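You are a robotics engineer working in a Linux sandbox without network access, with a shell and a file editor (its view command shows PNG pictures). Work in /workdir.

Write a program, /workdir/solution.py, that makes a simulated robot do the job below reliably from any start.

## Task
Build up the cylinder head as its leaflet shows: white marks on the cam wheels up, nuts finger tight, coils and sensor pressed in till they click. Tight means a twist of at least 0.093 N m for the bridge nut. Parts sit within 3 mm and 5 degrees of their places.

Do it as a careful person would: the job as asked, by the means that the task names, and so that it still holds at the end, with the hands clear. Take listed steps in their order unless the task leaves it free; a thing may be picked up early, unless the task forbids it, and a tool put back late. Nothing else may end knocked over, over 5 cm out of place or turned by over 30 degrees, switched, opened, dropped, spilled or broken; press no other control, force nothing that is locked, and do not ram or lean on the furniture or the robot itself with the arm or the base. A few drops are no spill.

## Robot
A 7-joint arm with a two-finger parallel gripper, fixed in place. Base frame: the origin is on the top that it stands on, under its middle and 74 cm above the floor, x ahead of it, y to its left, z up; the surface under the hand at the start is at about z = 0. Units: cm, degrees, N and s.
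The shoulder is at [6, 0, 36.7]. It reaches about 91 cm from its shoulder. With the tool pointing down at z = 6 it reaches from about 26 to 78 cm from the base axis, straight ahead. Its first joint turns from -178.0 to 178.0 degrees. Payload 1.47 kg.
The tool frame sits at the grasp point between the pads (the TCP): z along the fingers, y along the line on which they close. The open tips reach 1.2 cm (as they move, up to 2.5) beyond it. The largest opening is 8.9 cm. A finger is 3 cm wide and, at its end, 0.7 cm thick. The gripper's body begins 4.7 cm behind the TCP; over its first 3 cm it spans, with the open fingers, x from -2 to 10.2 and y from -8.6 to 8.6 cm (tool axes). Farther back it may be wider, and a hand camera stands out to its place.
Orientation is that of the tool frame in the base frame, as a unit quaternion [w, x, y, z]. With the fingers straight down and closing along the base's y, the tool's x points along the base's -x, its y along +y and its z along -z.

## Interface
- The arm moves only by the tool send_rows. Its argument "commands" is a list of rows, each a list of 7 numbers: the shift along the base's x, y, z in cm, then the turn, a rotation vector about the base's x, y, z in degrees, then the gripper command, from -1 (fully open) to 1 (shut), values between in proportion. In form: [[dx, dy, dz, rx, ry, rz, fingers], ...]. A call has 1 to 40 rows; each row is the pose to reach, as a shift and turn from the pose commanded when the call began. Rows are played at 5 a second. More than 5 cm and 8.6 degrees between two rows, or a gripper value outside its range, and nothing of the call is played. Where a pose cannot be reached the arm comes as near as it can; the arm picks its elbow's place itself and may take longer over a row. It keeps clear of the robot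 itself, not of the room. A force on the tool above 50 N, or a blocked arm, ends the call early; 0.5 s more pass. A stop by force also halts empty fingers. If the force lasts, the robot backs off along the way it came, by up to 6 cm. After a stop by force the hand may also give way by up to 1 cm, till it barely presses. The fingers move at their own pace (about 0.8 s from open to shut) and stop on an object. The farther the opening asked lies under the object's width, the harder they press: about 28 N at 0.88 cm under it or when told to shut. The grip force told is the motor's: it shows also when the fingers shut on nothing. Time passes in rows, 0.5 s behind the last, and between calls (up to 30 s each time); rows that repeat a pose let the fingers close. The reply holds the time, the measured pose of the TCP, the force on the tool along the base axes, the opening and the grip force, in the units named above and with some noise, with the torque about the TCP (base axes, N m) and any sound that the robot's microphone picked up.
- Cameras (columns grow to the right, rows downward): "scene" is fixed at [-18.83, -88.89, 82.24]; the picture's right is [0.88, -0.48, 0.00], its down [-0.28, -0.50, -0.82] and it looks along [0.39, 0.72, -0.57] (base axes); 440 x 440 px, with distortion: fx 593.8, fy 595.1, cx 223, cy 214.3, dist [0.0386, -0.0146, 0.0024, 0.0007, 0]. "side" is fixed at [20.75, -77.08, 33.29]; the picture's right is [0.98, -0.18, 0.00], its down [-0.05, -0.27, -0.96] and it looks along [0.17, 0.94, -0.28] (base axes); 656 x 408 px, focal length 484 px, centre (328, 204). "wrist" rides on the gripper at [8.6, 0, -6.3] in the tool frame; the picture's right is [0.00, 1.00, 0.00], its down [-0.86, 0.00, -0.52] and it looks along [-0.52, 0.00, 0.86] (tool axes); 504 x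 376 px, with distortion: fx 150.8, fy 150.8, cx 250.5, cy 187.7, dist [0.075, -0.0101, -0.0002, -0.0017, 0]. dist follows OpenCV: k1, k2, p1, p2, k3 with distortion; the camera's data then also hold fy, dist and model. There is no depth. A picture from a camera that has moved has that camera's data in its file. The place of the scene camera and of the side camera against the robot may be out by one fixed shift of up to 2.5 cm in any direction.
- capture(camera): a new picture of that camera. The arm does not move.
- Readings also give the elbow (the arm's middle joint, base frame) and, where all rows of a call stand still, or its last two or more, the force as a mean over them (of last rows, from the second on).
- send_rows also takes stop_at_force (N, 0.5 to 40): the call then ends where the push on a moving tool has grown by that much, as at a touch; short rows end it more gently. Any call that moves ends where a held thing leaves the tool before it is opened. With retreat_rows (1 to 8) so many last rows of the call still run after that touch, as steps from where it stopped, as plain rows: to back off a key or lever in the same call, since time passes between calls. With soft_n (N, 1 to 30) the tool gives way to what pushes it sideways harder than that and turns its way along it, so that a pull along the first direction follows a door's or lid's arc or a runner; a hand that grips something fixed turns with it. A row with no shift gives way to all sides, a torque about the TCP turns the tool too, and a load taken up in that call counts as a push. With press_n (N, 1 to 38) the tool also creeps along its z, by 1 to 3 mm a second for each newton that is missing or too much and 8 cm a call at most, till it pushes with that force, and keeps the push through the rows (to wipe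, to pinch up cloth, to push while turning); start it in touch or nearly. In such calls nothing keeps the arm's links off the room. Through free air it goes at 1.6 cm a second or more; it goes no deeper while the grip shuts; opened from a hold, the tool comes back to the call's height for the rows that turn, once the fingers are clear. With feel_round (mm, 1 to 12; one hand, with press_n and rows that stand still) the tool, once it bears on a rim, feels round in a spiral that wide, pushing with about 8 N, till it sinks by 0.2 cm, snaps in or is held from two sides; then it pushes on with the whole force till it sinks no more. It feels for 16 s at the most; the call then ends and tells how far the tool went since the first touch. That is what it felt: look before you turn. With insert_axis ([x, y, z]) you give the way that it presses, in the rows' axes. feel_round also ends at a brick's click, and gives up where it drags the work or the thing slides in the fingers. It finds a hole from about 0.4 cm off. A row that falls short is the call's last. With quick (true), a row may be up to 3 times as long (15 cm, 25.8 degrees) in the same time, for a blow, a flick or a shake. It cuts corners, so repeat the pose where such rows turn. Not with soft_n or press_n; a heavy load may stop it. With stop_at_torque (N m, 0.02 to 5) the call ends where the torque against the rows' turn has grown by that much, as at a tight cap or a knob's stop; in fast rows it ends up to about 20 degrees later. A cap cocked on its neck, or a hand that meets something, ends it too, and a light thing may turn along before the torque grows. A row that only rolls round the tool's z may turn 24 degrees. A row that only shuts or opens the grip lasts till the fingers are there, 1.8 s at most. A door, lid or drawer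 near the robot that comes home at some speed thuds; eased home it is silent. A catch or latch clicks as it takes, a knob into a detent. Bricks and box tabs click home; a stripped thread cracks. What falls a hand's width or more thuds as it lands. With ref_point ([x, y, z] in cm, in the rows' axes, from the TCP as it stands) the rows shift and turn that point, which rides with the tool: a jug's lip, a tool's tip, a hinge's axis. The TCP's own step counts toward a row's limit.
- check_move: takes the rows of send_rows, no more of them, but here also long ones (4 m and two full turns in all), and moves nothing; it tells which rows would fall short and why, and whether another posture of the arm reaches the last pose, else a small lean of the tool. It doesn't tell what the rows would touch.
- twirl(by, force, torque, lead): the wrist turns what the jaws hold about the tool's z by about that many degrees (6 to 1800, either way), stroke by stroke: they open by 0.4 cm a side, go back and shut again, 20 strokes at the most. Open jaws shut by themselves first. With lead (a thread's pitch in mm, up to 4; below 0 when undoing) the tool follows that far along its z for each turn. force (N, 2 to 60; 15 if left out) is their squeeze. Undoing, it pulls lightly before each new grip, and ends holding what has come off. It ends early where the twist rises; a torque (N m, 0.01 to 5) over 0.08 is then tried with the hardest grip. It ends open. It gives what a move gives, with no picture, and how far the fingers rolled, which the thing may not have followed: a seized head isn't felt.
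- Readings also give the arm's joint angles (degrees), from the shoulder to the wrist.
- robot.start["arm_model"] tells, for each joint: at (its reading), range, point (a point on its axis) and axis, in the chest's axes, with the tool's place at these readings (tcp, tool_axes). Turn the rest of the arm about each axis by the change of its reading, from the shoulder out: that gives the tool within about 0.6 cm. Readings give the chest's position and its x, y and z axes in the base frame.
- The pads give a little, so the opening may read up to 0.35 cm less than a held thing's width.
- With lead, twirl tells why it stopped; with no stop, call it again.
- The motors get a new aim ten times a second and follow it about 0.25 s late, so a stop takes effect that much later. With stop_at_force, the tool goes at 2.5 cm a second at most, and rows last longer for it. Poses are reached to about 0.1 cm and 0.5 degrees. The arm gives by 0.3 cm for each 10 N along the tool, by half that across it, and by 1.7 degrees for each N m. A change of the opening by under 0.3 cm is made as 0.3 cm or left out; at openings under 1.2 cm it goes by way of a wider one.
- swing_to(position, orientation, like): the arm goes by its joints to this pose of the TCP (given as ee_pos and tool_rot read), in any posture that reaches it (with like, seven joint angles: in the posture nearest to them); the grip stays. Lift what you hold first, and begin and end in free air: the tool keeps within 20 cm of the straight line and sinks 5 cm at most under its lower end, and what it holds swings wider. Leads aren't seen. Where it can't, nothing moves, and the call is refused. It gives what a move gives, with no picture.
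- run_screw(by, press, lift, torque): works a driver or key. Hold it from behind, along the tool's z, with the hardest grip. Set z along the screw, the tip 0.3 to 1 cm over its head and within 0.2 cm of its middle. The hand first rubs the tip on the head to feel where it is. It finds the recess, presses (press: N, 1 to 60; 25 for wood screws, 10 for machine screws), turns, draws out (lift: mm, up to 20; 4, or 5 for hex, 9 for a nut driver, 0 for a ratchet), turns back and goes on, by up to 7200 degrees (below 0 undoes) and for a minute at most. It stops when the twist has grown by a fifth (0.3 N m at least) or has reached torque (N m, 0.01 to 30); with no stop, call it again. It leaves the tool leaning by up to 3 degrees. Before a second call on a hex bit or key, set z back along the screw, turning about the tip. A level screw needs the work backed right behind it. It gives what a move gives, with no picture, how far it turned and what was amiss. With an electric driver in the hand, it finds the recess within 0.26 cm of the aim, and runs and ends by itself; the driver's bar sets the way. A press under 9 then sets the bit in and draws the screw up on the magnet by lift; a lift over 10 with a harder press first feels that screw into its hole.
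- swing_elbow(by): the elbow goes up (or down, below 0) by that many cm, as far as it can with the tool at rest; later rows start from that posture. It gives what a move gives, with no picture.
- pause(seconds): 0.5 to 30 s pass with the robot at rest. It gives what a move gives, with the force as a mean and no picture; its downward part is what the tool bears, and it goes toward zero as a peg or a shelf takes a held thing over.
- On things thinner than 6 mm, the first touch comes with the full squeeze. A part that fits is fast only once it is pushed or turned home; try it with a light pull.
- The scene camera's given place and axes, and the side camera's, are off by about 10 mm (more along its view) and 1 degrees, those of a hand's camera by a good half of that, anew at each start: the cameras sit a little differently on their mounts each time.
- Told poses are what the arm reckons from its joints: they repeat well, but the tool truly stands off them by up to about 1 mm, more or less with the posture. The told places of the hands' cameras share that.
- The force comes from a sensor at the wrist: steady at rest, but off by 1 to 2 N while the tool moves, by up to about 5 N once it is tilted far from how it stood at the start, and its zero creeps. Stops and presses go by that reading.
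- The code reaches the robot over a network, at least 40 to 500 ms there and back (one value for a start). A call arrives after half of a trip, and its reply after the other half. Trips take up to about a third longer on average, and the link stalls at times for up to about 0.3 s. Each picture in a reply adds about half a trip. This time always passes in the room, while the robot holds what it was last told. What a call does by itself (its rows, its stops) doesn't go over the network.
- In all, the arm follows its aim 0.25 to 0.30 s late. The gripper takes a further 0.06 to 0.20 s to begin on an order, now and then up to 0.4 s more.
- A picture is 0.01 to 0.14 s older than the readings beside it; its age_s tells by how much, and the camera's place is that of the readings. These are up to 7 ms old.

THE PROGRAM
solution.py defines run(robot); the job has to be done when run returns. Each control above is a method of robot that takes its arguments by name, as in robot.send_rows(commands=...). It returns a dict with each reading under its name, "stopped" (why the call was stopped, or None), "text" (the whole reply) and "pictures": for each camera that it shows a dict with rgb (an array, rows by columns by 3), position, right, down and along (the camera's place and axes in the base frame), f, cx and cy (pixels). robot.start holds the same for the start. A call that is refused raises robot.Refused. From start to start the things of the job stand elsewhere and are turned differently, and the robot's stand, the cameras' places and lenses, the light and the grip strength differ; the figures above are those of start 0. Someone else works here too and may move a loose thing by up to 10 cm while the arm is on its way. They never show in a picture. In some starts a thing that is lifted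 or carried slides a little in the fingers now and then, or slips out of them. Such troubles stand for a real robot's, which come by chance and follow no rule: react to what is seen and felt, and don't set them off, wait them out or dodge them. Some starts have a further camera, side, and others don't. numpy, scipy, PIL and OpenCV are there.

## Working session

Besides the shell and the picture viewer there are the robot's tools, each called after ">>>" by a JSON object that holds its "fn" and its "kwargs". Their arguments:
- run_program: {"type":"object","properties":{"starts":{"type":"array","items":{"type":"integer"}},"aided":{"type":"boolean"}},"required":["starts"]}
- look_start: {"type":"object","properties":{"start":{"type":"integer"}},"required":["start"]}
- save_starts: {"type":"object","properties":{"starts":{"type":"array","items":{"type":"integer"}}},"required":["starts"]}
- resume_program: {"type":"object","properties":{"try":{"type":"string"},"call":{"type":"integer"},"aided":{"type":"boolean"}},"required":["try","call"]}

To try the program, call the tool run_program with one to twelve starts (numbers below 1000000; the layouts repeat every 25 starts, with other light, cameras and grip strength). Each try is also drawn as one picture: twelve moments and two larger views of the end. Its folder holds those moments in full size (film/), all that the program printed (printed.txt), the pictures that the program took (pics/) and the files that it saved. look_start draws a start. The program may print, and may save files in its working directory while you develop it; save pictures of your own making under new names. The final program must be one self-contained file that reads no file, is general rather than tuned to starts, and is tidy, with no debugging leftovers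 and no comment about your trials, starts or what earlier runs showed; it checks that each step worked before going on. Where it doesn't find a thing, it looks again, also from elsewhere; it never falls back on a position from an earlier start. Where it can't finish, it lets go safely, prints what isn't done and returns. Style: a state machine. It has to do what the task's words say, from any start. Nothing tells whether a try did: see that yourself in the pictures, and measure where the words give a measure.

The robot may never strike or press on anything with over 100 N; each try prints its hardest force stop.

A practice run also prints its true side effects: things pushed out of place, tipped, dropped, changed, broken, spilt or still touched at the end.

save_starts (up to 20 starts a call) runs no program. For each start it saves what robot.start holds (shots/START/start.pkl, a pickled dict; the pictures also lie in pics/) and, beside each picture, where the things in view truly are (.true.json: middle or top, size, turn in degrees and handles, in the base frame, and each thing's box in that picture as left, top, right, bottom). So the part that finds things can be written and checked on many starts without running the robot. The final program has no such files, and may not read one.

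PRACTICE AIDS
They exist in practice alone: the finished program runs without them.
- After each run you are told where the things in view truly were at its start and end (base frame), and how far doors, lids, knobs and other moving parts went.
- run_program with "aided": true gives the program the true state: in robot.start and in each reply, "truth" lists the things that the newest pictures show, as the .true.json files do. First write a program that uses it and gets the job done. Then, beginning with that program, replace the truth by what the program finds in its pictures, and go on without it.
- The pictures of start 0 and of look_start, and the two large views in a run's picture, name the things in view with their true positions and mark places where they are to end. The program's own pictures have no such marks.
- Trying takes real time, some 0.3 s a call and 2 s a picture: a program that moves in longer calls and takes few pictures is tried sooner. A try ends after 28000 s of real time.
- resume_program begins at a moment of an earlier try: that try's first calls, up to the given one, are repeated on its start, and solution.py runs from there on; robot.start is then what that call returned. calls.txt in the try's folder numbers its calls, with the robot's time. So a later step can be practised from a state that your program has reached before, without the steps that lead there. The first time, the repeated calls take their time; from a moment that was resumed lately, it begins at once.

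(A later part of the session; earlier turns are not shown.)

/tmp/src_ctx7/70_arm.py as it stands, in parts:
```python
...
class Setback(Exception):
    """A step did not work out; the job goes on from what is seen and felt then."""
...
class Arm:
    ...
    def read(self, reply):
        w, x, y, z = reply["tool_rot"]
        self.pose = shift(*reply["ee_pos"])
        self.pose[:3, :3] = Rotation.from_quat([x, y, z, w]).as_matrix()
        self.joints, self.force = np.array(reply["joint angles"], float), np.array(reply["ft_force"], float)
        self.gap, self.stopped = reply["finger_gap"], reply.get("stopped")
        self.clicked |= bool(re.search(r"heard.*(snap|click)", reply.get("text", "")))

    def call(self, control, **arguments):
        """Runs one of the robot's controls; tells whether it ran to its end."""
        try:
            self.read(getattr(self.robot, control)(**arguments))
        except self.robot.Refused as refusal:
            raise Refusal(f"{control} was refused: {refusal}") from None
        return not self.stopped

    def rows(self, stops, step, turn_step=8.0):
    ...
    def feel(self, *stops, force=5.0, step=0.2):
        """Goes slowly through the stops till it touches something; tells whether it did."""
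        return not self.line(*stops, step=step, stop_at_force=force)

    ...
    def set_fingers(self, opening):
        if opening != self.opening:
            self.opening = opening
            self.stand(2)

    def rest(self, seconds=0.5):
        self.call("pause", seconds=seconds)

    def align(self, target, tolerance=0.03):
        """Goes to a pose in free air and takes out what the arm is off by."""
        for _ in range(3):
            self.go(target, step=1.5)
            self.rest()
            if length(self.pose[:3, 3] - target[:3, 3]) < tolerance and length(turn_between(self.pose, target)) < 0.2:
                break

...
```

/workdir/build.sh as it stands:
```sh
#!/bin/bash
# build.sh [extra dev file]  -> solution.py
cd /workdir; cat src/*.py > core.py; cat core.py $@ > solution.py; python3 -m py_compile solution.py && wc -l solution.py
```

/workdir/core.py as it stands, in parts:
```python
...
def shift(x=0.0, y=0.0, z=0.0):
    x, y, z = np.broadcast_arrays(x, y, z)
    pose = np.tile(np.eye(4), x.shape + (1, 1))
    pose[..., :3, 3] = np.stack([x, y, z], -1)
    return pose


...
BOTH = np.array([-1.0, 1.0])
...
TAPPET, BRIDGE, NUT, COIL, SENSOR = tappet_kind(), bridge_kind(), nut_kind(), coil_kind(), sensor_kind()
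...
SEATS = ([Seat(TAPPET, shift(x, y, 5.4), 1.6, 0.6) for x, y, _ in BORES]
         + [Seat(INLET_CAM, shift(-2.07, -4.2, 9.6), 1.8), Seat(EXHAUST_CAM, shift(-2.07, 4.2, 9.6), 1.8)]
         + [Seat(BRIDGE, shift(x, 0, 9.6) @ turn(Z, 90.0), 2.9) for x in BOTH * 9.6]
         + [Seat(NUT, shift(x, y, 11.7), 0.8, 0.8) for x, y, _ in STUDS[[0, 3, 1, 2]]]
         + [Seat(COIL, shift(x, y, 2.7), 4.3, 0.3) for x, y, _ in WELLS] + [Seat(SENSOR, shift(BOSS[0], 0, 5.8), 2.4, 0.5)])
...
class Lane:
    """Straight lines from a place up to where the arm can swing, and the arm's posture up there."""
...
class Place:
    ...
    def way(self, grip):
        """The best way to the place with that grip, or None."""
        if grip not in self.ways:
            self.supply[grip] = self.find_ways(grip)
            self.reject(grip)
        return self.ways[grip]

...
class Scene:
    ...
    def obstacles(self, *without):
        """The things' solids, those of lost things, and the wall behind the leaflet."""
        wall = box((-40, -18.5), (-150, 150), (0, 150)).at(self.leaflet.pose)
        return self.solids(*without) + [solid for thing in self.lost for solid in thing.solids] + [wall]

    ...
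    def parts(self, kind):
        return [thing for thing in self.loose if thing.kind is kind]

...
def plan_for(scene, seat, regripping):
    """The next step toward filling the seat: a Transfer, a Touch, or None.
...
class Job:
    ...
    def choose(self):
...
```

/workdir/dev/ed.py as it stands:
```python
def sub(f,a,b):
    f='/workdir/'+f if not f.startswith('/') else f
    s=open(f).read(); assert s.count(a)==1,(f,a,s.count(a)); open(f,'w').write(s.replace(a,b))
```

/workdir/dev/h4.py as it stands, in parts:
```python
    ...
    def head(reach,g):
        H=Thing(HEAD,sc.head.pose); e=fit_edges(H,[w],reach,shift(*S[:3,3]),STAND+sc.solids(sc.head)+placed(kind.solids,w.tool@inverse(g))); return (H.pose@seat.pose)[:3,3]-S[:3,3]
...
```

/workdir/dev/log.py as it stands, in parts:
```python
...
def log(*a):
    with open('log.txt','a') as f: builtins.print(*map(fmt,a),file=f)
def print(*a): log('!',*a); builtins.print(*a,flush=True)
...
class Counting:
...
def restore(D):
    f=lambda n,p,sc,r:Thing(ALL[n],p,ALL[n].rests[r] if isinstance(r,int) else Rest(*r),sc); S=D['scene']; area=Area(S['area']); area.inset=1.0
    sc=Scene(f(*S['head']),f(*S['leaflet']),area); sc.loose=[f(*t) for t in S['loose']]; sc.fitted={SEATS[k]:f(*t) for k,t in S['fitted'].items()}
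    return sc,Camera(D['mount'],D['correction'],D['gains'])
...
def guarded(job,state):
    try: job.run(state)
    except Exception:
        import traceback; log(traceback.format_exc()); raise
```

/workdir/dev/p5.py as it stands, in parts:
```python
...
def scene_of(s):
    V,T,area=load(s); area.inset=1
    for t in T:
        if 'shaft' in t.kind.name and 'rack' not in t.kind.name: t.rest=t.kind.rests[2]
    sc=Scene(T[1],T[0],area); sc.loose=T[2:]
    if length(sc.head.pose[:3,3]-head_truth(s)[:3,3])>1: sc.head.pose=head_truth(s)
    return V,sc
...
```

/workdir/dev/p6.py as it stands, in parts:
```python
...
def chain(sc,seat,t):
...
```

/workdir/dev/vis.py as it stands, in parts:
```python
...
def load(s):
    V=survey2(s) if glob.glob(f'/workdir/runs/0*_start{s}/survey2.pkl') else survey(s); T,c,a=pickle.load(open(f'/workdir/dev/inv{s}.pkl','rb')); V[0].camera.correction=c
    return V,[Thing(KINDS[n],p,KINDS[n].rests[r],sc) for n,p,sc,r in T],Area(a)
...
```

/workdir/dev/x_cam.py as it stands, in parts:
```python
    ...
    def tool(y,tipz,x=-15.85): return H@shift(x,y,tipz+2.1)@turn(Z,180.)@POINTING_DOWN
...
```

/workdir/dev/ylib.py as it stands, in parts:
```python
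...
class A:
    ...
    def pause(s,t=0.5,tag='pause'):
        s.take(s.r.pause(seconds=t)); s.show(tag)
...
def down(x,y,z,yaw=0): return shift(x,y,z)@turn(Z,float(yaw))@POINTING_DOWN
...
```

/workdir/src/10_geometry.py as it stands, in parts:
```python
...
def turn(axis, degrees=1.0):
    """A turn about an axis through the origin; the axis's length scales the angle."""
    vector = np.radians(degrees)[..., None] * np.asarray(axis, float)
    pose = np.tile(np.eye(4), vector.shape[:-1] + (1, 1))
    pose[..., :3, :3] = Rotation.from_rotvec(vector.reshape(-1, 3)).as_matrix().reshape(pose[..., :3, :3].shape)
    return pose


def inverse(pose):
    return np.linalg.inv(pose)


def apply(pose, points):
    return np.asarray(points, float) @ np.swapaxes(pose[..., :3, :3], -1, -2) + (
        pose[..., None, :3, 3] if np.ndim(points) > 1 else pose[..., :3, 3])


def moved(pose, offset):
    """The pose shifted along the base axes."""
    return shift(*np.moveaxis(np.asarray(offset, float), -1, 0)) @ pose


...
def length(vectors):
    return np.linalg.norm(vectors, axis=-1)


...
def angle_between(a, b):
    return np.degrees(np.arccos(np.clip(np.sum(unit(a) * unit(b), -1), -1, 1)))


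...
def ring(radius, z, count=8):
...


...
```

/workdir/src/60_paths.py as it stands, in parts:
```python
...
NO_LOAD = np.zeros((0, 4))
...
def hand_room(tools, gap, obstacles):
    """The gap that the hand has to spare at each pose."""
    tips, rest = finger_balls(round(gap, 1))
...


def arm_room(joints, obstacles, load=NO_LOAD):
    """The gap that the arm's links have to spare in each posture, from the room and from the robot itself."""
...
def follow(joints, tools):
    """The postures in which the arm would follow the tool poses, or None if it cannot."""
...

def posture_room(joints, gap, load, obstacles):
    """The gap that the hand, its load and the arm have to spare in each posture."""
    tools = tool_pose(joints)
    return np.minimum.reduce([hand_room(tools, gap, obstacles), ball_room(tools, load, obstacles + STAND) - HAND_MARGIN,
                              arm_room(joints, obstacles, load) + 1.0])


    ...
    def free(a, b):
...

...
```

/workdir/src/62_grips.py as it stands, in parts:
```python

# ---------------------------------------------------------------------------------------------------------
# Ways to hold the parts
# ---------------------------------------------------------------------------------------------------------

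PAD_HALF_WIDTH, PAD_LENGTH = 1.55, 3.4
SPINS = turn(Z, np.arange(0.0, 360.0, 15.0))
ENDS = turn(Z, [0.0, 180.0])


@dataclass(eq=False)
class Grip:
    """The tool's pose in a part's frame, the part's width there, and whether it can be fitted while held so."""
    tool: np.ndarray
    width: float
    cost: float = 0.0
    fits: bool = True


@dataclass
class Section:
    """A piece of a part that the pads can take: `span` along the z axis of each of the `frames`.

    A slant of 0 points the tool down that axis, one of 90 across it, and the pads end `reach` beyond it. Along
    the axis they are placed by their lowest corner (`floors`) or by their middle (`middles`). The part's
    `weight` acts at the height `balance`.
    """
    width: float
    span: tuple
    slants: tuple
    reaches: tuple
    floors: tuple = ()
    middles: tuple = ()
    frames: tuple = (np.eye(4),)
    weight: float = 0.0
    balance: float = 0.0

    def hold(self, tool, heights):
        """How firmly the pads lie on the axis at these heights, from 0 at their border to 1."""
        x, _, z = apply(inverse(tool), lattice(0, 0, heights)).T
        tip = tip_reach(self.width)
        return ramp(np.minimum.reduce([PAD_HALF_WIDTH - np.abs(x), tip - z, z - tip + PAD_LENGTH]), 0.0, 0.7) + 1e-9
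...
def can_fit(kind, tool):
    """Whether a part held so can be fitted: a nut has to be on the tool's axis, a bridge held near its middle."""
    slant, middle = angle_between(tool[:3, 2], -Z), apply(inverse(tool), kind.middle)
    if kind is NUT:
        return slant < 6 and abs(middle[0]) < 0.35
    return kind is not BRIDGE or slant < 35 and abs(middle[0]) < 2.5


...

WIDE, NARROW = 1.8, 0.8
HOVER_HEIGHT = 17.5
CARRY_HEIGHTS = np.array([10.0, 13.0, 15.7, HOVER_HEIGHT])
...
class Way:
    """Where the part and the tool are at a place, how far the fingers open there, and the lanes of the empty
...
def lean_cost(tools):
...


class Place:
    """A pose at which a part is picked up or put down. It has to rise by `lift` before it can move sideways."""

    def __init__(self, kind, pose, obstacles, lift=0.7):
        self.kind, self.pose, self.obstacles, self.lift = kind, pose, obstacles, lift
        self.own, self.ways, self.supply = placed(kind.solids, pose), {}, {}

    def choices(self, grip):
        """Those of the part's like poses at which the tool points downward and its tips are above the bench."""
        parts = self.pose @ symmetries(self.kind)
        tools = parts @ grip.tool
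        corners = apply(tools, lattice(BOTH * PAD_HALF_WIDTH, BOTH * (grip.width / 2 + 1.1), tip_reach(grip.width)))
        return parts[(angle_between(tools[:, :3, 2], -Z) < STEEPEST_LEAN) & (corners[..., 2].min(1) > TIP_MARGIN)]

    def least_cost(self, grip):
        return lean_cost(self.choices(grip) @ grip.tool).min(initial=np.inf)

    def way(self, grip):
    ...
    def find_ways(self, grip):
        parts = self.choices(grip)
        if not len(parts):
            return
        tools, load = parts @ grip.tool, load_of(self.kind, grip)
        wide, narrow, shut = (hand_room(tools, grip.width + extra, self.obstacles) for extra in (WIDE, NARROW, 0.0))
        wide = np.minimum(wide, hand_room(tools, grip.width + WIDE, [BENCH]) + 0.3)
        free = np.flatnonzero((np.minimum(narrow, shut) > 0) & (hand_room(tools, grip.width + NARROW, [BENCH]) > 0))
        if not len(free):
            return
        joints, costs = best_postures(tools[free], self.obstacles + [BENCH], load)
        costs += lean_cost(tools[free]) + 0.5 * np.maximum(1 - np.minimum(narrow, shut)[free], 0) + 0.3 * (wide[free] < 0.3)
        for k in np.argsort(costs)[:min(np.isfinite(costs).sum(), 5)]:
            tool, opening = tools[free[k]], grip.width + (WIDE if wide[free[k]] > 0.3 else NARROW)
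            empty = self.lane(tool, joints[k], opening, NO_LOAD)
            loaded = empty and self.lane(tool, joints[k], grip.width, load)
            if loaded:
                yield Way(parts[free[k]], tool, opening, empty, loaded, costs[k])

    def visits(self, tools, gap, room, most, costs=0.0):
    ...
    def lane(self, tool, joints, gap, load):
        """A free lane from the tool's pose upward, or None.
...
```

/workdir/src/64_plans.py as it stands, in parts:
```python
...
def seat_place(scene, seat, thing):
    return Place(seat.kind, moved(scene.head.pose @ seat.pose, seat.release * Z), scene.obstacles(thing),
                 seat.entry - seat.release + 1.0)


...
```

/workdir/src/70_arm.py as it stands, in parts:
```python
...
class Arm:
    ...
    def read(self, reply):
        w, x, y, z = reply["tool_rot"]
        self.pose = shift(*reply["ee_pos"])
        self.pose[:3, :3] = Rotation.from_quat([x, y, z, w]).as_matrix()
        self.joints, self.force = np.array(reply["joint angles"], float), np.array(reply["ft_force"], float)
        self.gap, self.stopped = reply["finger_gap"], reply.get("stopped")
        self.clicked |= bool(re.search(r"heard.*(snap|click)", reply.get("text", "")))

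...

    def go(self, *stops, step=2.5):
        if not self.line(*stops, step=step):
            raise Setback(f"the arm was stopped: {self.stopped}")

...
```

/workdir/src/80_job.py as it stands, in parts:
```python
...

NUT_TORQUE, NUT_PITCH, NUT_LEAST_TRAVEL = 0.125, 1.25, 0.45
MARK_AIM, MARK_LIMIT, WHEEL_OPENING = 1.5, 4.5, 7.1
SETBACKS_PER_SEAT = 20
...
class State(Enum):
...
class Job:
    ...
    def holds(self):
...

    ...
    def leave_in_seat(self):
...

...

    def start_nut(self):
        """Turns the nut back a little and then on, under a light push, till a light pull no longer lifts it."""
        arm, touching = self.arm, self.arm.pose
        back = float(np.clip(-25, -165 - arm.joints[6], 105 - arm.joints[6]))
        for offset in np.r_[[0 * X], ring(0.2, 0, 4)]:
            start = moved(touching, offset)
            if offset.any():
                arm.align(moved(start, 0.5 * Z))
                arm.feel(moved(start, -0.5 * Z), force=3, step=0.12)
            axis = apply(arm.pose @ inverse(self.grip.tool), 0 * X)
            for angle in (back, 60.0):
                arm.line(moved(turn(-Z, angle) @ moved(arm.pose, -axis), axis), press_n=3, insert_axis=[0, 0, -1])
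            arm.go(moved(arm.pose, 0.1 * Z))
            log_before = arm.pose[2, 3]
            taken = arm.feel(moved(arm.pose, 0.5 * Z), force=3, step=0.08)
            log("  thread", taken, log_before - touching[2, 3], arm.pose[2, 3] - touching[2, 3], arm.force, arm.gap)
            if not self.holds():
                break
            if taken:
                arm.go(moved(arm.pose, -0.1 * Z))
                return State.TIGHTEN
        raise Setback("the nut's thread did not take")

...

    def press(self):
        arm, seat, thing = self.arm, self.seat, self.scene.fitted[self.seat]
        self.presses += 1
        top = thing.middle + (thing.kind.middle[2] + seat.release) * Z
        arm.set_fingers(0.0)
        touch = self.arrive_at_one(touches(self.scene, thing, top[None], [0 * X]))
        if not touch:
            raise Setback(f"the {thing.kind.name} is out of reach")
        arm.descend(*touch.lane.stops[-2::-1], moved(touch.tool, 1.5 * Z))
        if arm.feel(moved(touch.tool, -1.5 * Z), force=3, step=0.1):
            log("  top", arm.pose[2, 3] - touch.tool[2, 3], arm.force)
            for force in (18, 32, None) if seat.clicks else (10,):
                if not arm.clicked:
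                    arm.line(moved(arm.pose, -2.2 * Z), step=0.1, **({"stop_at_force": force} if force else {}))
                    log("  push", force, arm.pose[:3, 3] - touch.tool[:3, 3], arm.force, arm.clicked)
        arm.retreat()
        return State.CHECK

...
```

```bash
cd /workdir; grep -n "^def \|^class \|^    def " src/10_geometry.py; sed -n '/^def spread/,/^def lattice/p;/^def turn_between/,/^def /p;/^def moved/,/^def /p' src/10_geometry.py
```

```text
7:def shift(x=0.0, y=0.0, z=0.0):
14:def turn(axis, degrees=1.0):
22:def inverse(pose):
26:def apply(pose, points):
31:def moved(pose, offset):
36:def turn_between(start, end):
41:def blend(start, end, shares):
49:def length(vectors):
53:def unit(vectors):
57:def wrap(degrees, period=360.0):
61:def heading(vector):
65:def angle_between(a, b):
69:def spread(low, high, step):
76:def product(*axes):
82:class Solid:
89:    def extent(self):
93:    def at(self, pose):
96:    def grown(self, margin):
99:    def local(self, points):
102:    def distance(self, points):
111:    def entry(self, eye, rays):
122:    def edges(self, eye, step):
142:    def balls(self, largest=1.5):
156:def box(xs, ys, zs):
161:def cylinder(radius, zs, x=0.0, y=0.0):
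165:def circle(radius, z, x=0.0, y=0.0):
169:def rod(radius, xs, y=0.0, z=0.0):
173:def lattice(xs=0.0, ys=0.0, zs=0.0):
177:def ring(radius, z, count=8):
181:def placed(solids, pose):
185:def hidden(eye, points, solids):
197:def balls_of(solids):
201:def clearance(centres, radii, solids, enough=6.0):
def moved(pose, offset):
    """The pose shifted along the base axes."""
    return shift(*np.moveaxis(np.asarray(offset, float), -1, 0)) @ pose


def turn_between(start, end):
def turn_between(start, end):
    """Rotation vector, in degrees about the base axes, that leads from one pose to the other."""
    return Rotation.from_matrix(end[..., :3, :3] @ np.swapaxes(start[..., :3, :3], -1, -2)).as_rotvec(degrees=True)


def blend(start, end, shares):
def spread(low, high, step):
    """Evenly spaced values from low to high, at most a step apart."""
    if high - low < 1e-6:
        return np.array([(low + high) / 2])
    return np.linspace(low, high, int(np.ceil((high - low) / step - 1e-6)) + 1)


def product(*axes):
    """All combinations of the given values, as one flat array for each axis."""
    return [values.ravel() for values in np.meshgrid(*axes, indexing="ij")]


@dataclass
class Solid:
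    """A box, or a cylinder round its own z axis, centred on its pose."""
    pose: np.ndarray
    half: np.ndarray
    round: bool = False

    @property
    def extent(self):
        """Half the size of the box along the frame's axes that holds it."""
        return np.abs(self.pose[:3, :3]) @ self.half

    def at(self, pose):
        return Solid(pose @ self.pose, self.half, self.round)

    def grown(self, margin):
        return Solid(self.pose, self.half + margin, self.round)

    def local(self, points):
        return (points - self.pose[:3, 3]) @ self.pose[:3, :3]

    def distance(self, points):
        """Signed distance of the points from the surface."""
        local = np.abs(self.local(points))
        if self.round:
            over = [np.hypot(local[..., 0], local[..., 1]) - self.half[0], local[..., 2] - self.half[2]]
        else:
            over = [local[..., k] - self.half[k] for k in range(3)]
        return np.sqrt(sum(np.maximum(o, 0) ** 2 for o in over)) + np.minimum(np.maximum.reduce(over), 0)

    def entry(self, eye, rays):
        """How many of its own lengths each ray from the eye goes till it meets the solid; infinite if it misses."""
        start, way = self.local(eye), rays @ self.pose[:3, :3] + 1e-9
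        near, far = -(np.copysign(self.half, way) + start) / way, (np.copysign(self.half, way) - start) / way
        enter, leave = np.maximum.reduce(near.T), np.minimum.reduce(far.T)
        if self.round:
            a, b = way[:, 0] ** 2 + way[:, 1] ** 2, way[:, :2] @ start[:2]
            root = np.sqrt(np.maximum(b * b - a * (start[:2] @ start[:2] - self.half[0] ** 2), 0))
            enter, leave = np.maximum(enter, (-b - root) / a), np.minimum(leave, (-b + root) / a)
        return np.where((enter < leave) & (leave > 0), enter, np.inf)

    def edges(self, eye, step):
        """Points on the edges, and on a cylinder's outline as the eye sees it, and the edges' directions there."""
        def inner(half):
            return spread(-half, half, step / 2 if half < step else step)[1:-1]

        if self.round:
            radius, eye = self.half[0], self.local(eye)
            count = max(16, int(2 * np.pi * radius / step))
            rim, rim_z = product(np.arange(count) * 2 * np.pi / count, np.unique([-self.half[2], self.half[2]]))
            opening = np.arccos(min(radius / length(eye[:2] + 1e-9), 1.0))
            side, side_z = product(np.arctan2(eye[1], eye[0]) + np.array([-opening, opening]), inner(self.half[2]))
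            angle = np.r_[rim, side]
            points = np.stack([radius * np.cos(angle), radius * np.sin(angle), np.r_[rim_z, side_z]], -1)
            ways = np.r_[np.cross(Z, points[:len(rim)]) / radius, np.tile(Z, (len(side), 1))]
        else:
            lines = [np.stack(product(*[inner(h) if k == axis else np.unique([-h, h]) for k, h in enumerate(self.half)]), -1)
                     for axis in range(3)]
            points, ways = np.concatenate(lines), np.repeat(np.eye(3), [len(line) for line in lines], 0)
        return apply(self.pose, points), ways @ self.pose[:3, :3].T

    def balls(self, largest=1.5):
        """Rows of (x, y, z, radius): balls that line the solid from within."""
        radius = min(self.half.min(), largest)
        inner = self.half - radius
        if self.round:
            count = max(4, int(np.ceil(2 * np.pi * inner[0] / (1.2 * radius)))) if inner[0] > 0.01 else 1
            angle, z = product(np.arange(count) * 2 * np.pi / count, spread(-inner[2], inner[2], 1.2 * radius))
            centres = np.stack([inner[0] * np.cos(angle), inner[0] * np.sin(angle), z], -1)
        else:
            centres = np.stack(product(*[spread(-h, h, 1.4 * radius) for h in inner]), -1)
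            centres = centres[(np.abs(centres) > inner - 1e-6).any(-1)]
        return np.c_[apply(self.pose, centres), np.full(len(centres), radius)]


def box(xs, ys, zs):
    spans = np.array([xs, ys, zs], float)
    return Solid(shift(*spans.mean(1)), np.abs(spans[:, 1] - spans[:, 0]) / 2)


def cylinder(radius, zs, x=0.0, y=0.0):
    return Solid(shift(x, y, np.mean(zs)), np.array([radius, radius, abs(zs[1] - zs[0]) / 2]), True)


def circle(radius, z, x=0.0, y=0.0):
    return cylinder(radius, (z, z), x, y)


def rod(radius, xs, y=0.0, z=0.0):
    return cylinder(radius, xs).at(shift(0, y, z) @ turn(Y, 90.0))


def lattice(xs=0.0, ys=0.0, zs=0.0):
```

```bash
cd /workdir/dev; python3 - <<'E'
from ed import sub
sub('src/10_geometry.py','''def turn_between(start, end):''','''def circled(pose, point, degrees):
    """The pose turned clockwise, as seen from above, round the upright line through a point."""
    return moved(turn(-Z, degrees) @ moved(pose, -point), point)


def turn_between(start, end):''')
sub('src/60_paths.py','''def posture_room(joints, gap, load, obstacles):''','''def turning_room(tool, joints, point, gap, obstacles):
    """By how many degrees, back and on, the arm can turn the tool round the upright line through a point."""
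    ends = []
    for side in BOTH:
        angle, track = 0.0, joints[None]
        while abs(angle) < 90 and side * (joints[6] + angle) < 158:
            pose = circled(tool, point, [angle + 10 * side])
            track = follow(track[-1], pose)
            if track is None or hand_room(pose, gap, obstacles) < 0 or arm_room(track, obstacles) < 0:
                break
            angle += 10 * side
        ends.append(angle)
    return ends


def posture_room(joints, gap, load, obstacles):''')
sub('src/62_grips.py','''    """Whether a part held so can be fitted: a nut has to be on the tool's axis, a bridge held near its middle."""
    slant, middle = angle_between(tool[:3, 2], -Z), apply(inverse(tool), kind.middle)
    if kind is NUT:
        return slant < 6 and abs(middle[0]) < 0.35
    return kind is not BRIDGE or slant < 35 and abs(middle[0]) < 2.5
''','''    """Whether a part held so can be fitted: nuts and bridges have to be held from above and near their middle."""
    slant, middle = angle_between(tool[:3, 2], -Z), apply(inverse(tool), kind.middle)
    return kind not in (NUT, BRIDGE) or slant < 35 and abs(middle[0]) < 2.5
''')
sub('src/62_grips.py','''WIDE, NARROW = 1.8, 0.8
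''','''WIDE, NARROW, NUT_OPENING = 1.8, 0.8, 2.3
''')
sub('src/62_grips.py','''    """A pose at which a part is picked up or put down. It has to rise by `lift` before it can move sideways."""

    def __init__(self, kind, pose, obstacles, lift=0.7):
        self.kind, self.pose, self.obstacles, self.lift = kind, pose, obstacles, lift
''','''    """A pose at which a part is picked up or put down. It has to rise by `lift` before it can move sideways.

    Where it is `screwed` on, the hand needs room to turn, and would rather hold it on the tool's own axis.
    """

    def __init__(self, kind, pose, obstacles, lift=0.7, screwed=False):
        self.kind, self.pose, self.obstacles, self.lift, self.screwed = kind, pose, obstacles, lift, screwed
''')
sub('src/62_grips.py','''    def least_cost(self, grip):
        return lean_cost(self.choices(grip) @ grip.tool).min(initial=np.inf)
''','''    def holding_cost(self, grip):
        return self.screwed * (4 * length(grip.tool[:2, 3]) + angle_between(grip.tool[:3, 2], -Z) / 8)

    def least_cost(self, grip):
        return lean_cost(self.choices(grip) @ grip.tool).min(initial=np.inf) + self.holding_cost(grip)
''')
sub('src/62_grips.py','''            empty = self.lane(tool, joints[k], opening, NO_LOAD)
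            loaded = empty and self.lane(tool, joints[k], grip.width, load)
            if loaded:
                yield Way(parts[free[k]], tool, opening, empty, loaded, costs[k])
''','''            if self.screwed and np.ptp(turning_room(tool, joints[k], self.pose[:3, 3], NUT_OPENING, self.obstacles)) < 70:
                continue
            empty = self.lane(tool, joints[k], opening, NO_LOAD)
            loaded = empty and self.lane(tool, joints[k], grip.width, load)
            if loaded:
                yield Way(parts[free[k]], tool, opening, empty, loaded, costs[k] + self.holding_cost(grip))
''')
sub('src/64_plans.py','''                 seat.entry - seat.release + 1.0)''','''                 seat.entry - seat.release + 1.0, seat.kind is NUT)''')
sub('src/70_arm.py','''        self.gap, self.stopped = reply["finger_gap"], reply.get("stopped")
''','''        self.torque, self.gap, self.stopped = np.array(reply["torque"], float), reply["finger_gap"], reply.get("stopped")
''')
sub('src/70_arm.py','''    def go(self, *stops, step=2.5):''','''    def sweep(self, poses, **options):
        """Goes through poses that lie close together in one move; tells whether nothing stopped it."""
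        return self.call("send_rows", commands=self.rows(poses, 2.5, 8.5), **options)

    def go(self, *stops, step=2.5):''')
open('/workdir/src/75_nut.py','w').write('''

# ---------------------------------------------------------------------------------------------------------
# Screwing a nut on
# ---------------------------------------------------------------------------------------------------------

NUT_TWIST, NUT_PITCH, NUT_TRAVEL = 0.135, 0.125, 0.72
GIVE = 0.015  # how far the arm yields, in cm for each N


class Strokes:
    """Turns a held nut round its stud, stroke by stroke.

    Angles count clockwise from the tool's first pose. `turned` is how far the nut has come along with the fingers.
    """

    def __init__(self, arm, axis, obstacles):
        self.arm, self.axis, self.held_as = arm, axis, moved(arm.pose, -axis)
        self.low, self.high = turning_room(arm.pose, arm.joints, axis, NUT_OPENING, obstacles)
        self.turned, self.idle_twist = 0.0, None

    @property
    def angle(self):
        return -turn_between(self.held_as, self.arm.pose)[2]

    def twist(self):
        """The torque with which the nut resists, in N m, as read at rest."""
        self.arm.rest()
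        return self.arm.torque[2] + np.cross(self.arm.pose[:3, 3] - self.axis, self.arm.force)[2] / 100 - (self.idle_twist or 0.0)

    def go(self, angle, **options):
        """Turns the tool, following the thread down if it grips; tells whether nothing stopped it."""
        start, gripping = self.angle, not self.arm.opening
        angles = np.linspace(start, angle, int(abs(angle - start) / 8) + 2)[1:]
        sunk = np.clip((self.turned + gripping * (angles - start)) * NUT_PITCH / 360, 0, NUT_TRAVEL)
        arrived = self.arm.sweep(moved(turn(-Z, angles) @ self.held_as, self.axis - np.outer(sunk, Z)), **options)
        self.turned += gripping * (self.angle - start)
        return arrived

    def regrip(self):
        """Takes the nut anew, as many flats back as there is room for."""
        self.arm.set_fingers(NUT_OPENING)
        self.go(max(self.angle - 60 * max((self.angle - self.low + 3) // 60, 1), self.low))
        self.idle_twist = self.twist() if self.idle_twist is None else self.idle_twist
        self.arm.set_fingers(0.0)

    def tighten(self):
        """Runs the nut down and, where it resists, goes on little by little; tells whether it has taken the full twist."""
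        arm, short_turns = self.arm, 0
        self.regrip()
        for _ in range(150):
            if self.angle > self.high - 2:
                self.regrip()
            if arm.gap < 1.0 or self.turned > 1.5 * 360 * NUT_TRAVEL / NUT_PITCH:
                break
            if short_turns:
                self.go(self.angle + 2.5)
                short_turns -= 1
            elif not self.go(self.high, stop_at_torque=0.1):
                short_turns = 16
            twist = self.twist()
            log("  stroke", self.turned, self.angle, twist, arm.force, arm.gap, short_turns, arm.pose[2, 3], arm.joints[[4, 6]])
            if twist > NUT_TWIST and self.turned > 0.5 * 360 * NUT_TRAVEL / NUT_PITCH:
                return True
            short_turns = max(short_turns, 4 * (twist > 0.05))
            self.axis = self.axis + 0.5 * GIVE * arm.force * [1, 1, 0]
        return False
''')
sub('src/80_job.py','''NUT_TORQUE, NUT_PITCH, NUT_LEAST_TRAVEL = 0.125, 1.25, 0.45
''','')
s=open('/workdir/src/80_job.py').read()
a=s.index('    def start_nut(self):'); b=s.index('    def press(self):')
s=s[:a]+'''    def nut_axis(self):
        return apply(self.arm.pose @ inverse(self.grip.tool), 0 * X)

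    def start_nut(self):
        """Turns the nut back a little and then on, under a light push, till a light pull no longer lifts it."""
        arm, touching = self.arm, self.arm.pose
        low, high = turning_room(touching, arm.joints, self.nut_axis(), NUT_OPENING, self.scene.obstacles())
        for offset in np.r_[[0 * X], ring(0.2, 0, 4)]:
            start = moved(touching, offset)
            if offset.any():
                arm.align(moved(start, 0.5 * Z))
                arm.feel(moved(start, -0.5 * Z), force=3, step=0.12)
            for angle in (max(min(-25, high - 60), low), 60.0):
                arm.sweep(circled(arm.pose, self.nut_axis(), angle * np.arange(1, 9) / 8), press_n=3, insert_axis=[0, 0, -1])
            arm.go(moved(arm.pose, 0.1 * Z))
            log_before = arm.pose[2, 3]
            taken = arm.feel(moved(arm.pose, 0.5 * Z), force=3, step=0.08)
            log("  thread", taken, log_before - touching[2, 3], arm.pose[2, 3] - touching[2, 3], arm.force, arm.gap)
            if not self.holds():
                break
            if taken:
                arm.go(moved(arm.pose, -0.1 * Z))
                return State.TIGHTEN
        raise Setback("the nut's thread did not take")

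    def tighten(self):
        strokes, self.fault = Strokes(self.arm, self.nut_axis(), self.scene.obstacles()), "a nut is not tight"
        log("  room", strokes.low, strokes.high, self.arm.joints)
        try:
            if strokes.tighten():
                self.fault = None
            self.arm.set_fingers(NUT_OPENING)
            strokes.go(0.0)
        finally:
            self.leave_in_seat()
        return State.CHECK

'''+s[b:]
open('/workdir/src/80_job.py','w').write(s)
E
cd ..; ls runs/023_start50/state*.pkl | tail -20 | tr '\n' ' '; grep -n 'CHOOSE' runs/023_start50/log.txt | tail -3;  grep -n 'CHOOSE' runs/023_start51/log.txt | tail -3
```

```text
runs/023_start50/state1098.pkl runs/023_start50/state1206.pkl runs/023_start50/state154.pkl runs/023_start50/state216.pkl runs/023_start50/state284.pkl runs/023_start50/state347.pkl runs/023_start50/state413.pkl runs/023_start50/state475.pkl runs/023_start50/state538.pkl runs/023_start50/state601.pkl runs/023_start50/state672.pkl runs/023_start50/state741.pkl runs/023_start50/state813.pkl runs/023_start50/state87.pkl runs/023_start50/state914.pkl runs/023_start50/state991.pkl 293:CHOOSE #991 t1793 cpu49 m213
327:CHOOSE #1098 t2103 cpu51 m213
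361:CHOOSE #1206 t2419 cpu52 m213
368:CHOOSE #1284 t2245 cpu61 m209
396:CHOOSE #1365 t2503 cpu62 m209
408:CHOOSE #1410 t2574 cpu63 m209
```

```bash
cd /workdir; cat > dev/x_nut.py <<'E'


def run(robot):
    robot=Counting(robot); D=pickle.load(open('/workdir/runs/023_start50/state1206.pkl','rb')); robot.n=1260
    robot.start=dict(robot.r.pause(seconds=.5)); robot.start['pictures']=robot.r.capture(camera='wrist')['pictures']; robot.n+=2
    job=Job(robot); job.scene,job.arm.camera=restore(D); job.arm.opening=0.0
    job.choose(); p=job.plan; job.way=p.end.way(p.grip); job.scene.loose.remove(p.thing)
    job.grip=replace(p.grip,tool=inverse(shift(21.4,10.36,12.45))@job.arm.pose)
    job.way=replace(job.way,tool=job.arm.pose,empty=Lane([moved(job.arm.pose,8*Z)],None))
    guarded(job,State.TIGHTEN)
E
./build.sh dev/log.py dev/x_nut.py; sed -n 1,30p dev/p5.py; cat > dev/p7.py <<'E'
from p6 import *
for s in map(int,sys.argv[1:]):
    V,sc=scene_of(s); out=[]
    for k,q in enumerate(SEATS):
        if not sc.parts(q.kind): out.append(f'{k}:missing'); continue
        if k>=int(os.environ.get('FROM',12)) and k<int(os.environ.get('TO',16)):
            before={t:t.pose for t in sc.loose}; c=chain(sc,q,None); out.append(f'{k}: '+' > '.join(c))
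            p=plan_for(sc,q,True); t=p.thing if p else sc.parts(q.kind)[0]
        else: t=sc.parts(q.kind)[0]
        sc.loose.remove(t); t.pose=sc.head.pose@q.pose; sc.fitted[q]=t
    print(s,' | '.join(out),flush=True)
E
cd dev; export OMP_NUM_THREADS=1; nohup python3 p7.py 11 $(seq 0 10) $(seq 12 24) > /tmp/a.txt 2>&1 &
```

```text
2749 solution.py
from vis import *
def scene_of(s):
    V,T,area=load(s); area.inset=1
    for t in T:
        if 'shaft' in t.kind.name and 'rack' not in t.kind.name: t.rest=t.kind.rests[2]
    sc=Scene(T[1],T[0],area); sc.loose=T[2:]
    if length(sc.head.pose[:3,3]-head_truth(s)[:3,3])>1: sc.head.pose=head_truth(s)
    return V,sc
def test(s):
    V,sc=scene_of(s); out=[]; t0=time.process_time(); staged=[]
    lean=lambda T:angle_between(T[:3,2],-Z)
    for seat in SEATS:
        for k in range(5):
            t1=time.process_time(); p=plan_for(sc,seat,staged); dt=time.process_time()-t1; dt=f' {dt:.0f}s' if dt>4 else ''
            if p is None: out.append(f'{seat.kind.name} NONE {[t.middle.round(0) for t in sc.parts(seat.kind)]}{dt}'); break
            t=p.thing; tag=f"{t.kind.name[:3]}({t.middle[0]:.0f},{t.middle[1]:.0f})"
            if isinstance(p,Touch): out.append(f"{tag} DRAG {p.offset[:2].round(0)} l{lean(p.tool):.0f}{dt}"); t.pose=moved(t.pose,p.offset); continue
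            a,b=p.start.way(p.grip),p.end.way(p.grip)
            if p.staging or p.cost>LIM or dt: out.append(f"{tag} {'STAGE ' if p.staging else ''}{p.cost:.1f} l{lean(a.tool):.0f}>{lean(b.tool):.0f}{dt}")
            if p.staging: t.pose=b.part; t.rest=t.kind.rests[0]; staged.append(t); continue
            sc.loose.remove(t); t.pose=sc.head.pose@seat.pose; sc.fitted[seat]=t; break
    print(s,f'{time.process_time()-t0:.0f}s',' | '.join(out),flush=True)
if __name__=='__main__':
    LIM=float(sys.argv[1])
    for s in map(int,sys.argv[2:]): test(s)
```

>>> {"fn": "resume_program", "kwargs": {"try": "023_start50", "call": 1260, "aided": true}}

```text
start 50: the program ran to its end; ended at 3361 s after 444 calls; force stops 1, the hardest at 79 N; side effects: none; picture: runs/027_start50/film.png
truly, at the start (base frame, cm): cylinder head middle [28.0, 18.3, 6.3], turned -90.0 degrees; bucket tappet middle [42.9, 1.4, 1.3], turned 63.0 degrees; bucket tappet middle [27.9, -31.1, 1.3], turned 45.0 degrees; bucket tappet middle [21.5, -22.0, 2.3], turned 42.0 degrees; bucket tappet middle [34.5, -15.9, 1.3], turned -17.0 degrees; bucket tappet middle [33.8, -4.0, 1.3], turned -166.0 degrees; bucket tappet middle [29.0, 1.7, 1.3], turned 43.0 degrees; bucket tappet middle [22.1, -32.4, 1.3], turned -42.0 degrees; bucket tappet middle [56.7, -5.3, 1.3], turned 19.0 degrees; inlet camshaft middle [30.5, 57.1, 4.0], turned -81.0 degrees; exhaust camshaft middle [39.6, 58.6, 4.0], turned -81.0 degrees; bearing bridge middle [16.1, 50.4, 1.1], turned 133.0 degrees; bearing bridge middle [15.5, 38.2, 1.1], turned -67.0 degrees; bridge nut middle [44.3, 19.4, 0.7], turned -124.0 degrees; bridge nut middle [50.5, -16.6, 0.7], turned -129.0 degrees; bridge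 nut middle [51.7, -6.0, 0.7], turned -33.0 degrees
truly, at the end (base frame, cm): cylinder head middle [28.0, 18.3, 6.3], turned -90.0 degrees; inlet camshaft middle [23.8, 21.9, 9.6], turned -90.0 degrees; exhaust camshaft middle [32.2, 22.0, 9.6], turned -90.0 degrees; bearing bridge middle [28.0, 10.5, 10.7], turned 90.0 degrees; bearing bridge middle [28.0, 29.5, 10.7], turned -89.0 degrees; bridge nut middle [21.4, 29.5, 12.4], turned 43.0 degrees; bridge nut middle [34.6, 29.5, 12.4], turned -120.0 degrees; bridge nut middle [34.6, 10.5, 12.4], turned 145.0 degrees; bridge nut middle [21.4, 10.5, 12.4], turned 100.0 degrees; ignition coil middle [28.0, 24.2, 9.6], turned 141.0 degrees; ignition coil middle [28.0, 15.8, 9.6], turned 13.0 degrees; cam sensor middle [28.0, 7.2, 8.5], turned -92.0 degrees; camshaft rest middle [35.4, 55.8, 2.0], turned -81.0 degrees; cylinder head leaflet middle [57.4, 20.0, 13.3], turned -90.0 degrees
The cylinder head is built up.
```

```bash
cd /workdir; cut -c1-210 runs/027_start50/log.txt | grep -v '^  hand\|^CARRY\|^PICK\|^CHOOSE\|confirm\|  head'; cat /tmp/a.txt | cut -c1-260
```

```text
  plan 15 nut [14.58 -23.9 0.68]  2.80 w 1.40 lean 0 0
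TIGHTEN #1262 t0 cpu1 m88
  room -90.00 40.00 [71.0 -6.00 -34.2 156.0 172.7 -29.2 123.2]
  stroke 99.71 40.04 -0.00 [-3.00 0.60 -6.50] 1.48 0 15.29 [175.7 159.9]
  stroke 219.75 39.73 0.02 [-1.40 1.10 6.40] 1.44 0 15.58 [176.3 157.9]
  stroke 339.65 40.04 0.00 [2.90 1.30 -6.20] 1.29 0 15.16 [176.1 158.7]
  stroke 459.35 39.88 0.00 [-2.00 3.80 2.80] 1.33 0 15.46 [176.6 157.5]
  stroke 579.37 39.98 -0.00 [-1.10 0.80 0.00] 1.29 0 15.17 [176.4 158.0]
  stroke 699.34 39.88 0.01 [3.00 -0.10 -3.20] 1.29 0 15.19 [175.5 159.8]
  stroke 818.92 39.73 0.02 [-1.00 -0.50 3.50] 1.29 0 15.23 [176.2 158.3]
  stroke 939.01 39.88 -0.00 [-0.80 0.40 0.00] 1.29 0 15.13 [176.1 158.7]
  stroke 1059.12 40.14 -0.01 [-0.50 -0.10 0.00] 1.29 0 15.13 [175.9 159.5]
  stroke 1178.75 39.98 0.02 [1.70 -2.50 -0.20] 1.29 0 15.01 [175.9 159.2]
  stroke 1298.88 39.98 -0.01 [-0.90 0.30 -0.20] 1.29 0 14.99 [176.3 158.5]
  stroke 1419.21 40.14 -0.01 [-1.10 0.50 0.00] 1.29 0 14.96 [176.4 158.3]
  stroke 1539.22 39.88 0.03 [-1.40 0.70 -0.20] 1.29 0 14.93 [175.8 159.2]
  stroke 1659.35 40.04 -0.01 [-0.60 0.60 -0.30] 1.29 0 14.88 [176.0 159.1]
  stroke 1779.21 39.88 -0.01 [-0.20 0.30 -0.30] 1.29 0 14.85 [176.1 158.6]
  stroke 1899.30 39.73 0.03 [-0.80 0.40 -0.30] 1.29 0 14.85 [176.5 158.1]
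  stroke 2019.75 40.14 0.01 [1.30 3.10 -0.20] 1.29 0 14.77 [175.7 159.9]
    stopped send_rows 1352 stopped in row 16: the torque grew by the amount asked; the commanded pose is now the measured one [21.3 10.32 14.69] 1.29
  stroke 2126.49 26.40 0.04 [-0.10 0.00 -0.30] 1.29 16 14.69 [176.2 145.0]
  stroke 2128.79 28.85 0.10 [-0.20 0.30 -0.30] 1.33 15 14.69 [176.3 147.4]
  stroke 2131.42 31.65 0.18 [2.80 0.50 -0.30] 1.33 14 14.70 [175.1 152.1]
CHECK #1361 t2750 cpu1 m88
  check 1 0.64 [-0.07 0.01 0.20] 0.00 T[0.05 0.14 0.03]t0
  check 2 0.69 [-0.00 0.03 0.07] 0.00 T[0.05 0.14 0.03]t0
READ_MARKS #1381 t2786 cpu2 m95
  mark in 1.06 0.85 tilt2
  mark ex -1.66 0.83 tilt2
TURN_CAM #1390 t2800 cpu2 m95
  mark ex -2.42 0.78 tilt2
  wheel 6.28 [-2.70 0.00 -0.40] 0.00
READ_MARKS #1405 t2822 cpu2 m95
  mark in 1.03 0.89 tilt2
  mark ex 0.20 0.84 tilt0
  plan 16 coil [56.5 -15.66 6.80]  0.38 w 3.00 lean 0 0
  shut 2.96 3.00 [-0.02 -0.04 0.04] [0.40 0.30 -0.10]
INSERT #1443 t2882 cpu5 m114
  lowered True 0.14 [0.30 0.40 -0.20] 2.96
PRESS #1459 t2910 cpu5 m114
  top -0.51 [0.20 0.50 0.50]
    ['heard: snap'] send_rows 1466
  push 18 [0.11 0.08 -0.56] [0.20 0.70 0.00] True
CHECK #1468 t2932 cpu5 m114
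  check 1 0.80 [-0.01 -0.06 0.31] 0.00 T[0.01 0.04 0.10]t0
  check 2 0.72 [-0.01 0.05 0.37] 0.00 
READ_MARKS #1487 t2964 cpu5 m114
  mark in 0.95 0.88 tilt2
  mark ex 0.17 0.83 tilt0
  plan 17 coil [40.9 7.29 1.38]  4.25 w 3.00 lean 12 75
  shut 3.00 3.00 [-0.01 -0.01 0.01] [-0.40 0.50 0.40]
INSERT #1523 t3024 cpu8 m115
  lowered True 4.11 [-0.10 -0.20 -1.40] 3.00
  pressed {} 3.59 [-0.08 -0.10] [-1.50 -2.10 -0.20] None
  pressed {'feel_round': 5} 0.25 [-0.00 -0.21] [0.60 -0.50 6.60] None
PRESS #1541 t3072 cpu9 m115
  top -0.50 [0.00 0.30 0.30]
  push 18 [0.24 0.23 -0.51] [-0.10 0.40 1.10] False
    ['heard: snap'] send_rows 1550
    stopped send_rows 1550 stopped in row 14: the force on the tool passed its limit at 79 N (the readings are from after the stop); the commanded pose is now the measured one [28.5 16.17 18.91] 0.00
  push 32 [0.51 0.41 -0.54] [0.10 0.50 0.00] True
CHECK #1552 t3097 cpu9 m115
  check 1 0.69 [0.08 -0.02 0.26] 0.00 T[0.01 0.04 0.10]t0
  check 2 0.73 [0.09 0.04 0.31] 0.00 
READ_MARKS #1571 t3129 cpu9 m115
  mark in 1.43 0.87 tilt2
  mark ex 0.05 0.82 tilt0
  plan 18 sensor [43.4 -27.1 1.36] STAGE t90 h0.0 4.89 w 2.60 lean 1 0
  shut 2.57 2.60 [0.03 -0.05 0.00] [0.60 0.40 0.10]
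SET_DOWN #1608 t3196 cpu15 m116
  down [0.01 0.03 0.11] stopped in row 12: the force on the tool changed by as much as was asked; the commanded pose now lies on the row's line, as far along as the tool got
  plan 18 sensor [4.40 44.9 1.30]  3.39 w 2.60 lean 15 75
  shut 2.65 2.60 [-0.07 0.04 -0.03] [0.30 0.60 0.30]
INSERT #1649 t3262 cpu16 m116
  lowered True -0.18 [-0.50 0.00 1.20] 2.65
PRESS #1665 t3288 cpu16 m116
  top -0.89 [0.80 0.50 0.30]
    ['heard: snap'] send_rows 1673
  push 18 [0.05 0.03 -0.96] [0.30 0.30 0.60] True
CHECK #1675 t3310 cpu16 m116
  check 1 0.77 [0.06 0.03 0.12] 0.00 
  check 2 0.61 [0.08 -0.02 -0.05] 0.00 T[0.02 0.14 -0.05]t0
READ_MARKS #1694 t3344 cpu16 m116
  mark in 1.33 0.88 tilt2
  mark ex -0.02 0.86 tilt1
FINISH #1703 t3360 cpu17 m116
! The cylinder head is built up.
11 12: seat 3.0 l0>0 | 13: seat 1.5 l0>0 | 14: seat 1.1 l0>0 | 15: DRAG > seat 6.8 l15>15
0 12: seat 1.1 l0>0 | 13: seat 1.5 l0>0 | 14: seat 1.5 l0>0 | 15: seat 2.8 l0>0
1 12: seat 1.8 l0>0 | 13: seat 1.1 l0>0 | 14: seat 1.2 l0>0 | 15: nut>t0h0.0 4.5 l15>15 > seat 2.9 l0>0
2 12: seat 2.8 l0>0 | 13: seat 1.1 l0>0 | 14: seat 1.1 l0>0 | 15: nut>t0h0.0 5.1 l45>45 > seat 1.1 l0>0
3 12: seat 1.1 l0>0 | 13: seat 1.1 l0>0 | 14: seat 1.1 l0>0 | 15: seat 2.9 l0>0
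4 12: seat 1.1 l0>0 | 13: seat 1.1 l0>0 | 14: seat 1.2 l0>0 | 15: seat 2.7 l0>0
5 12: seat 1.1 l0>0 | 13: seat 1.8 l0>0 | 14: seat 4.7 l15>15 | 15: sen>t90h0.0 4.9 l21>15 > seat 1.4 l0>0
6 12: seat 1.6 l0>0 | 13: seat 1.2 l0>0 | 14: seat 1.1 l0>0 | 15: seat 2.8 l0>0
7 12: seat 1.4 l0>0 | 13: seat 1.1 l0>0 | 14: seat 1.4 l0>0 | 15: seat 2.8 l0>0
8 12: seat 1.1 l0>0 | 13: seat 1.2 l0>0 | 14: seat 1.5 l0>0 | 15: nut>t0h0.0 4.3 l0>0 > seat 2.8 l0>0
9 12: seat 1.1 l0>0 | 13: seat 1.1 l0>0 | 14: seat 1.1 l0>0 | 15: seat 3.1 l0>0
10 12: seat 1.1 l0>0 | 13: seat 1.2 l0>0 | 14: seat 1.7 l0>0 | 15: seat 1.1 l0>0
12 12: seat 1.1 l0>0 | 13: seat 1.2 l0>0 | 14: seat 1.1 l0>0 | 15: nut>t0h0.0 6.2 l45>45 > seat 1.4 l0>0
13 12: seat 2.8 l0>0 | 13: seat 1.2 l0>0 | 14: seat 1.1 l0>0 | 15: seat 2.1 l0>0
14 12: seat 1.1 l0>0 | 13: seat 1.8 l0>0 | 14: seat 1.1 l0>0 | 15: seat 1.4 l0>0
15 12: seat 1.6 l0>0 | 13: seat 1.1 l0>0 | 14: seat 1.2 l0>0 | 15: seat 2.7 l0>0
16 12: seat 1.1 l0>0 | 13: seat 2.8 l0>0 | 14: seat 1.2 l0>0 | 15: seat 1.9 l0>0
17 12: seat 1.6 l0>0 | 13: seat 1.1 l0>0 | 14: seat 1.4 l0>0 | 15: seat 2.7 l0>0
18 12: seat 1.2 l0>0 | 13: seat 1.1 l0>0 | 14: seat 1.4 l0>0 | 15: seat 2.8 l0>0
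19 12: seat 1.4 l0>0 | 13: seat 1.2 l0>0 | 14: seat 1.1 l0>0 | 15: seat 1.5 l0>0
20 12: seat 1.4 l0>0 | 13: seat 1.1 l0>0 | 14: seat 1.1 l0>0 | 15: seat 3.0 l0>0
21 12: seat 1.1 l0>0 | 13: seat 1.1 l0>0 | 14: seat 1.1 l0>0 | 15: nut>t0h0.0 8.1 l60>60 > seat 2.8 l0>0
22 12: seat 1.2 l0>0 | 13: seat 2.5 l0>0 | 14: seat 1.1 l0>0 | 15: seat 2.7 l0>0
23 12: seat 1.2 l0>0 | 13: seat 2.1 l0>0 | 14: seat 4.0 l0>0 | 15: nut>t0h0.0 6.9 l45>45 > seat 1.1 l0>0
24 12: seat 1.2 l0>0 | 13: seat 1.2 l0>0 | 14: seat 1.1 l0>0 | 15: seat 2.4 l0>0
```

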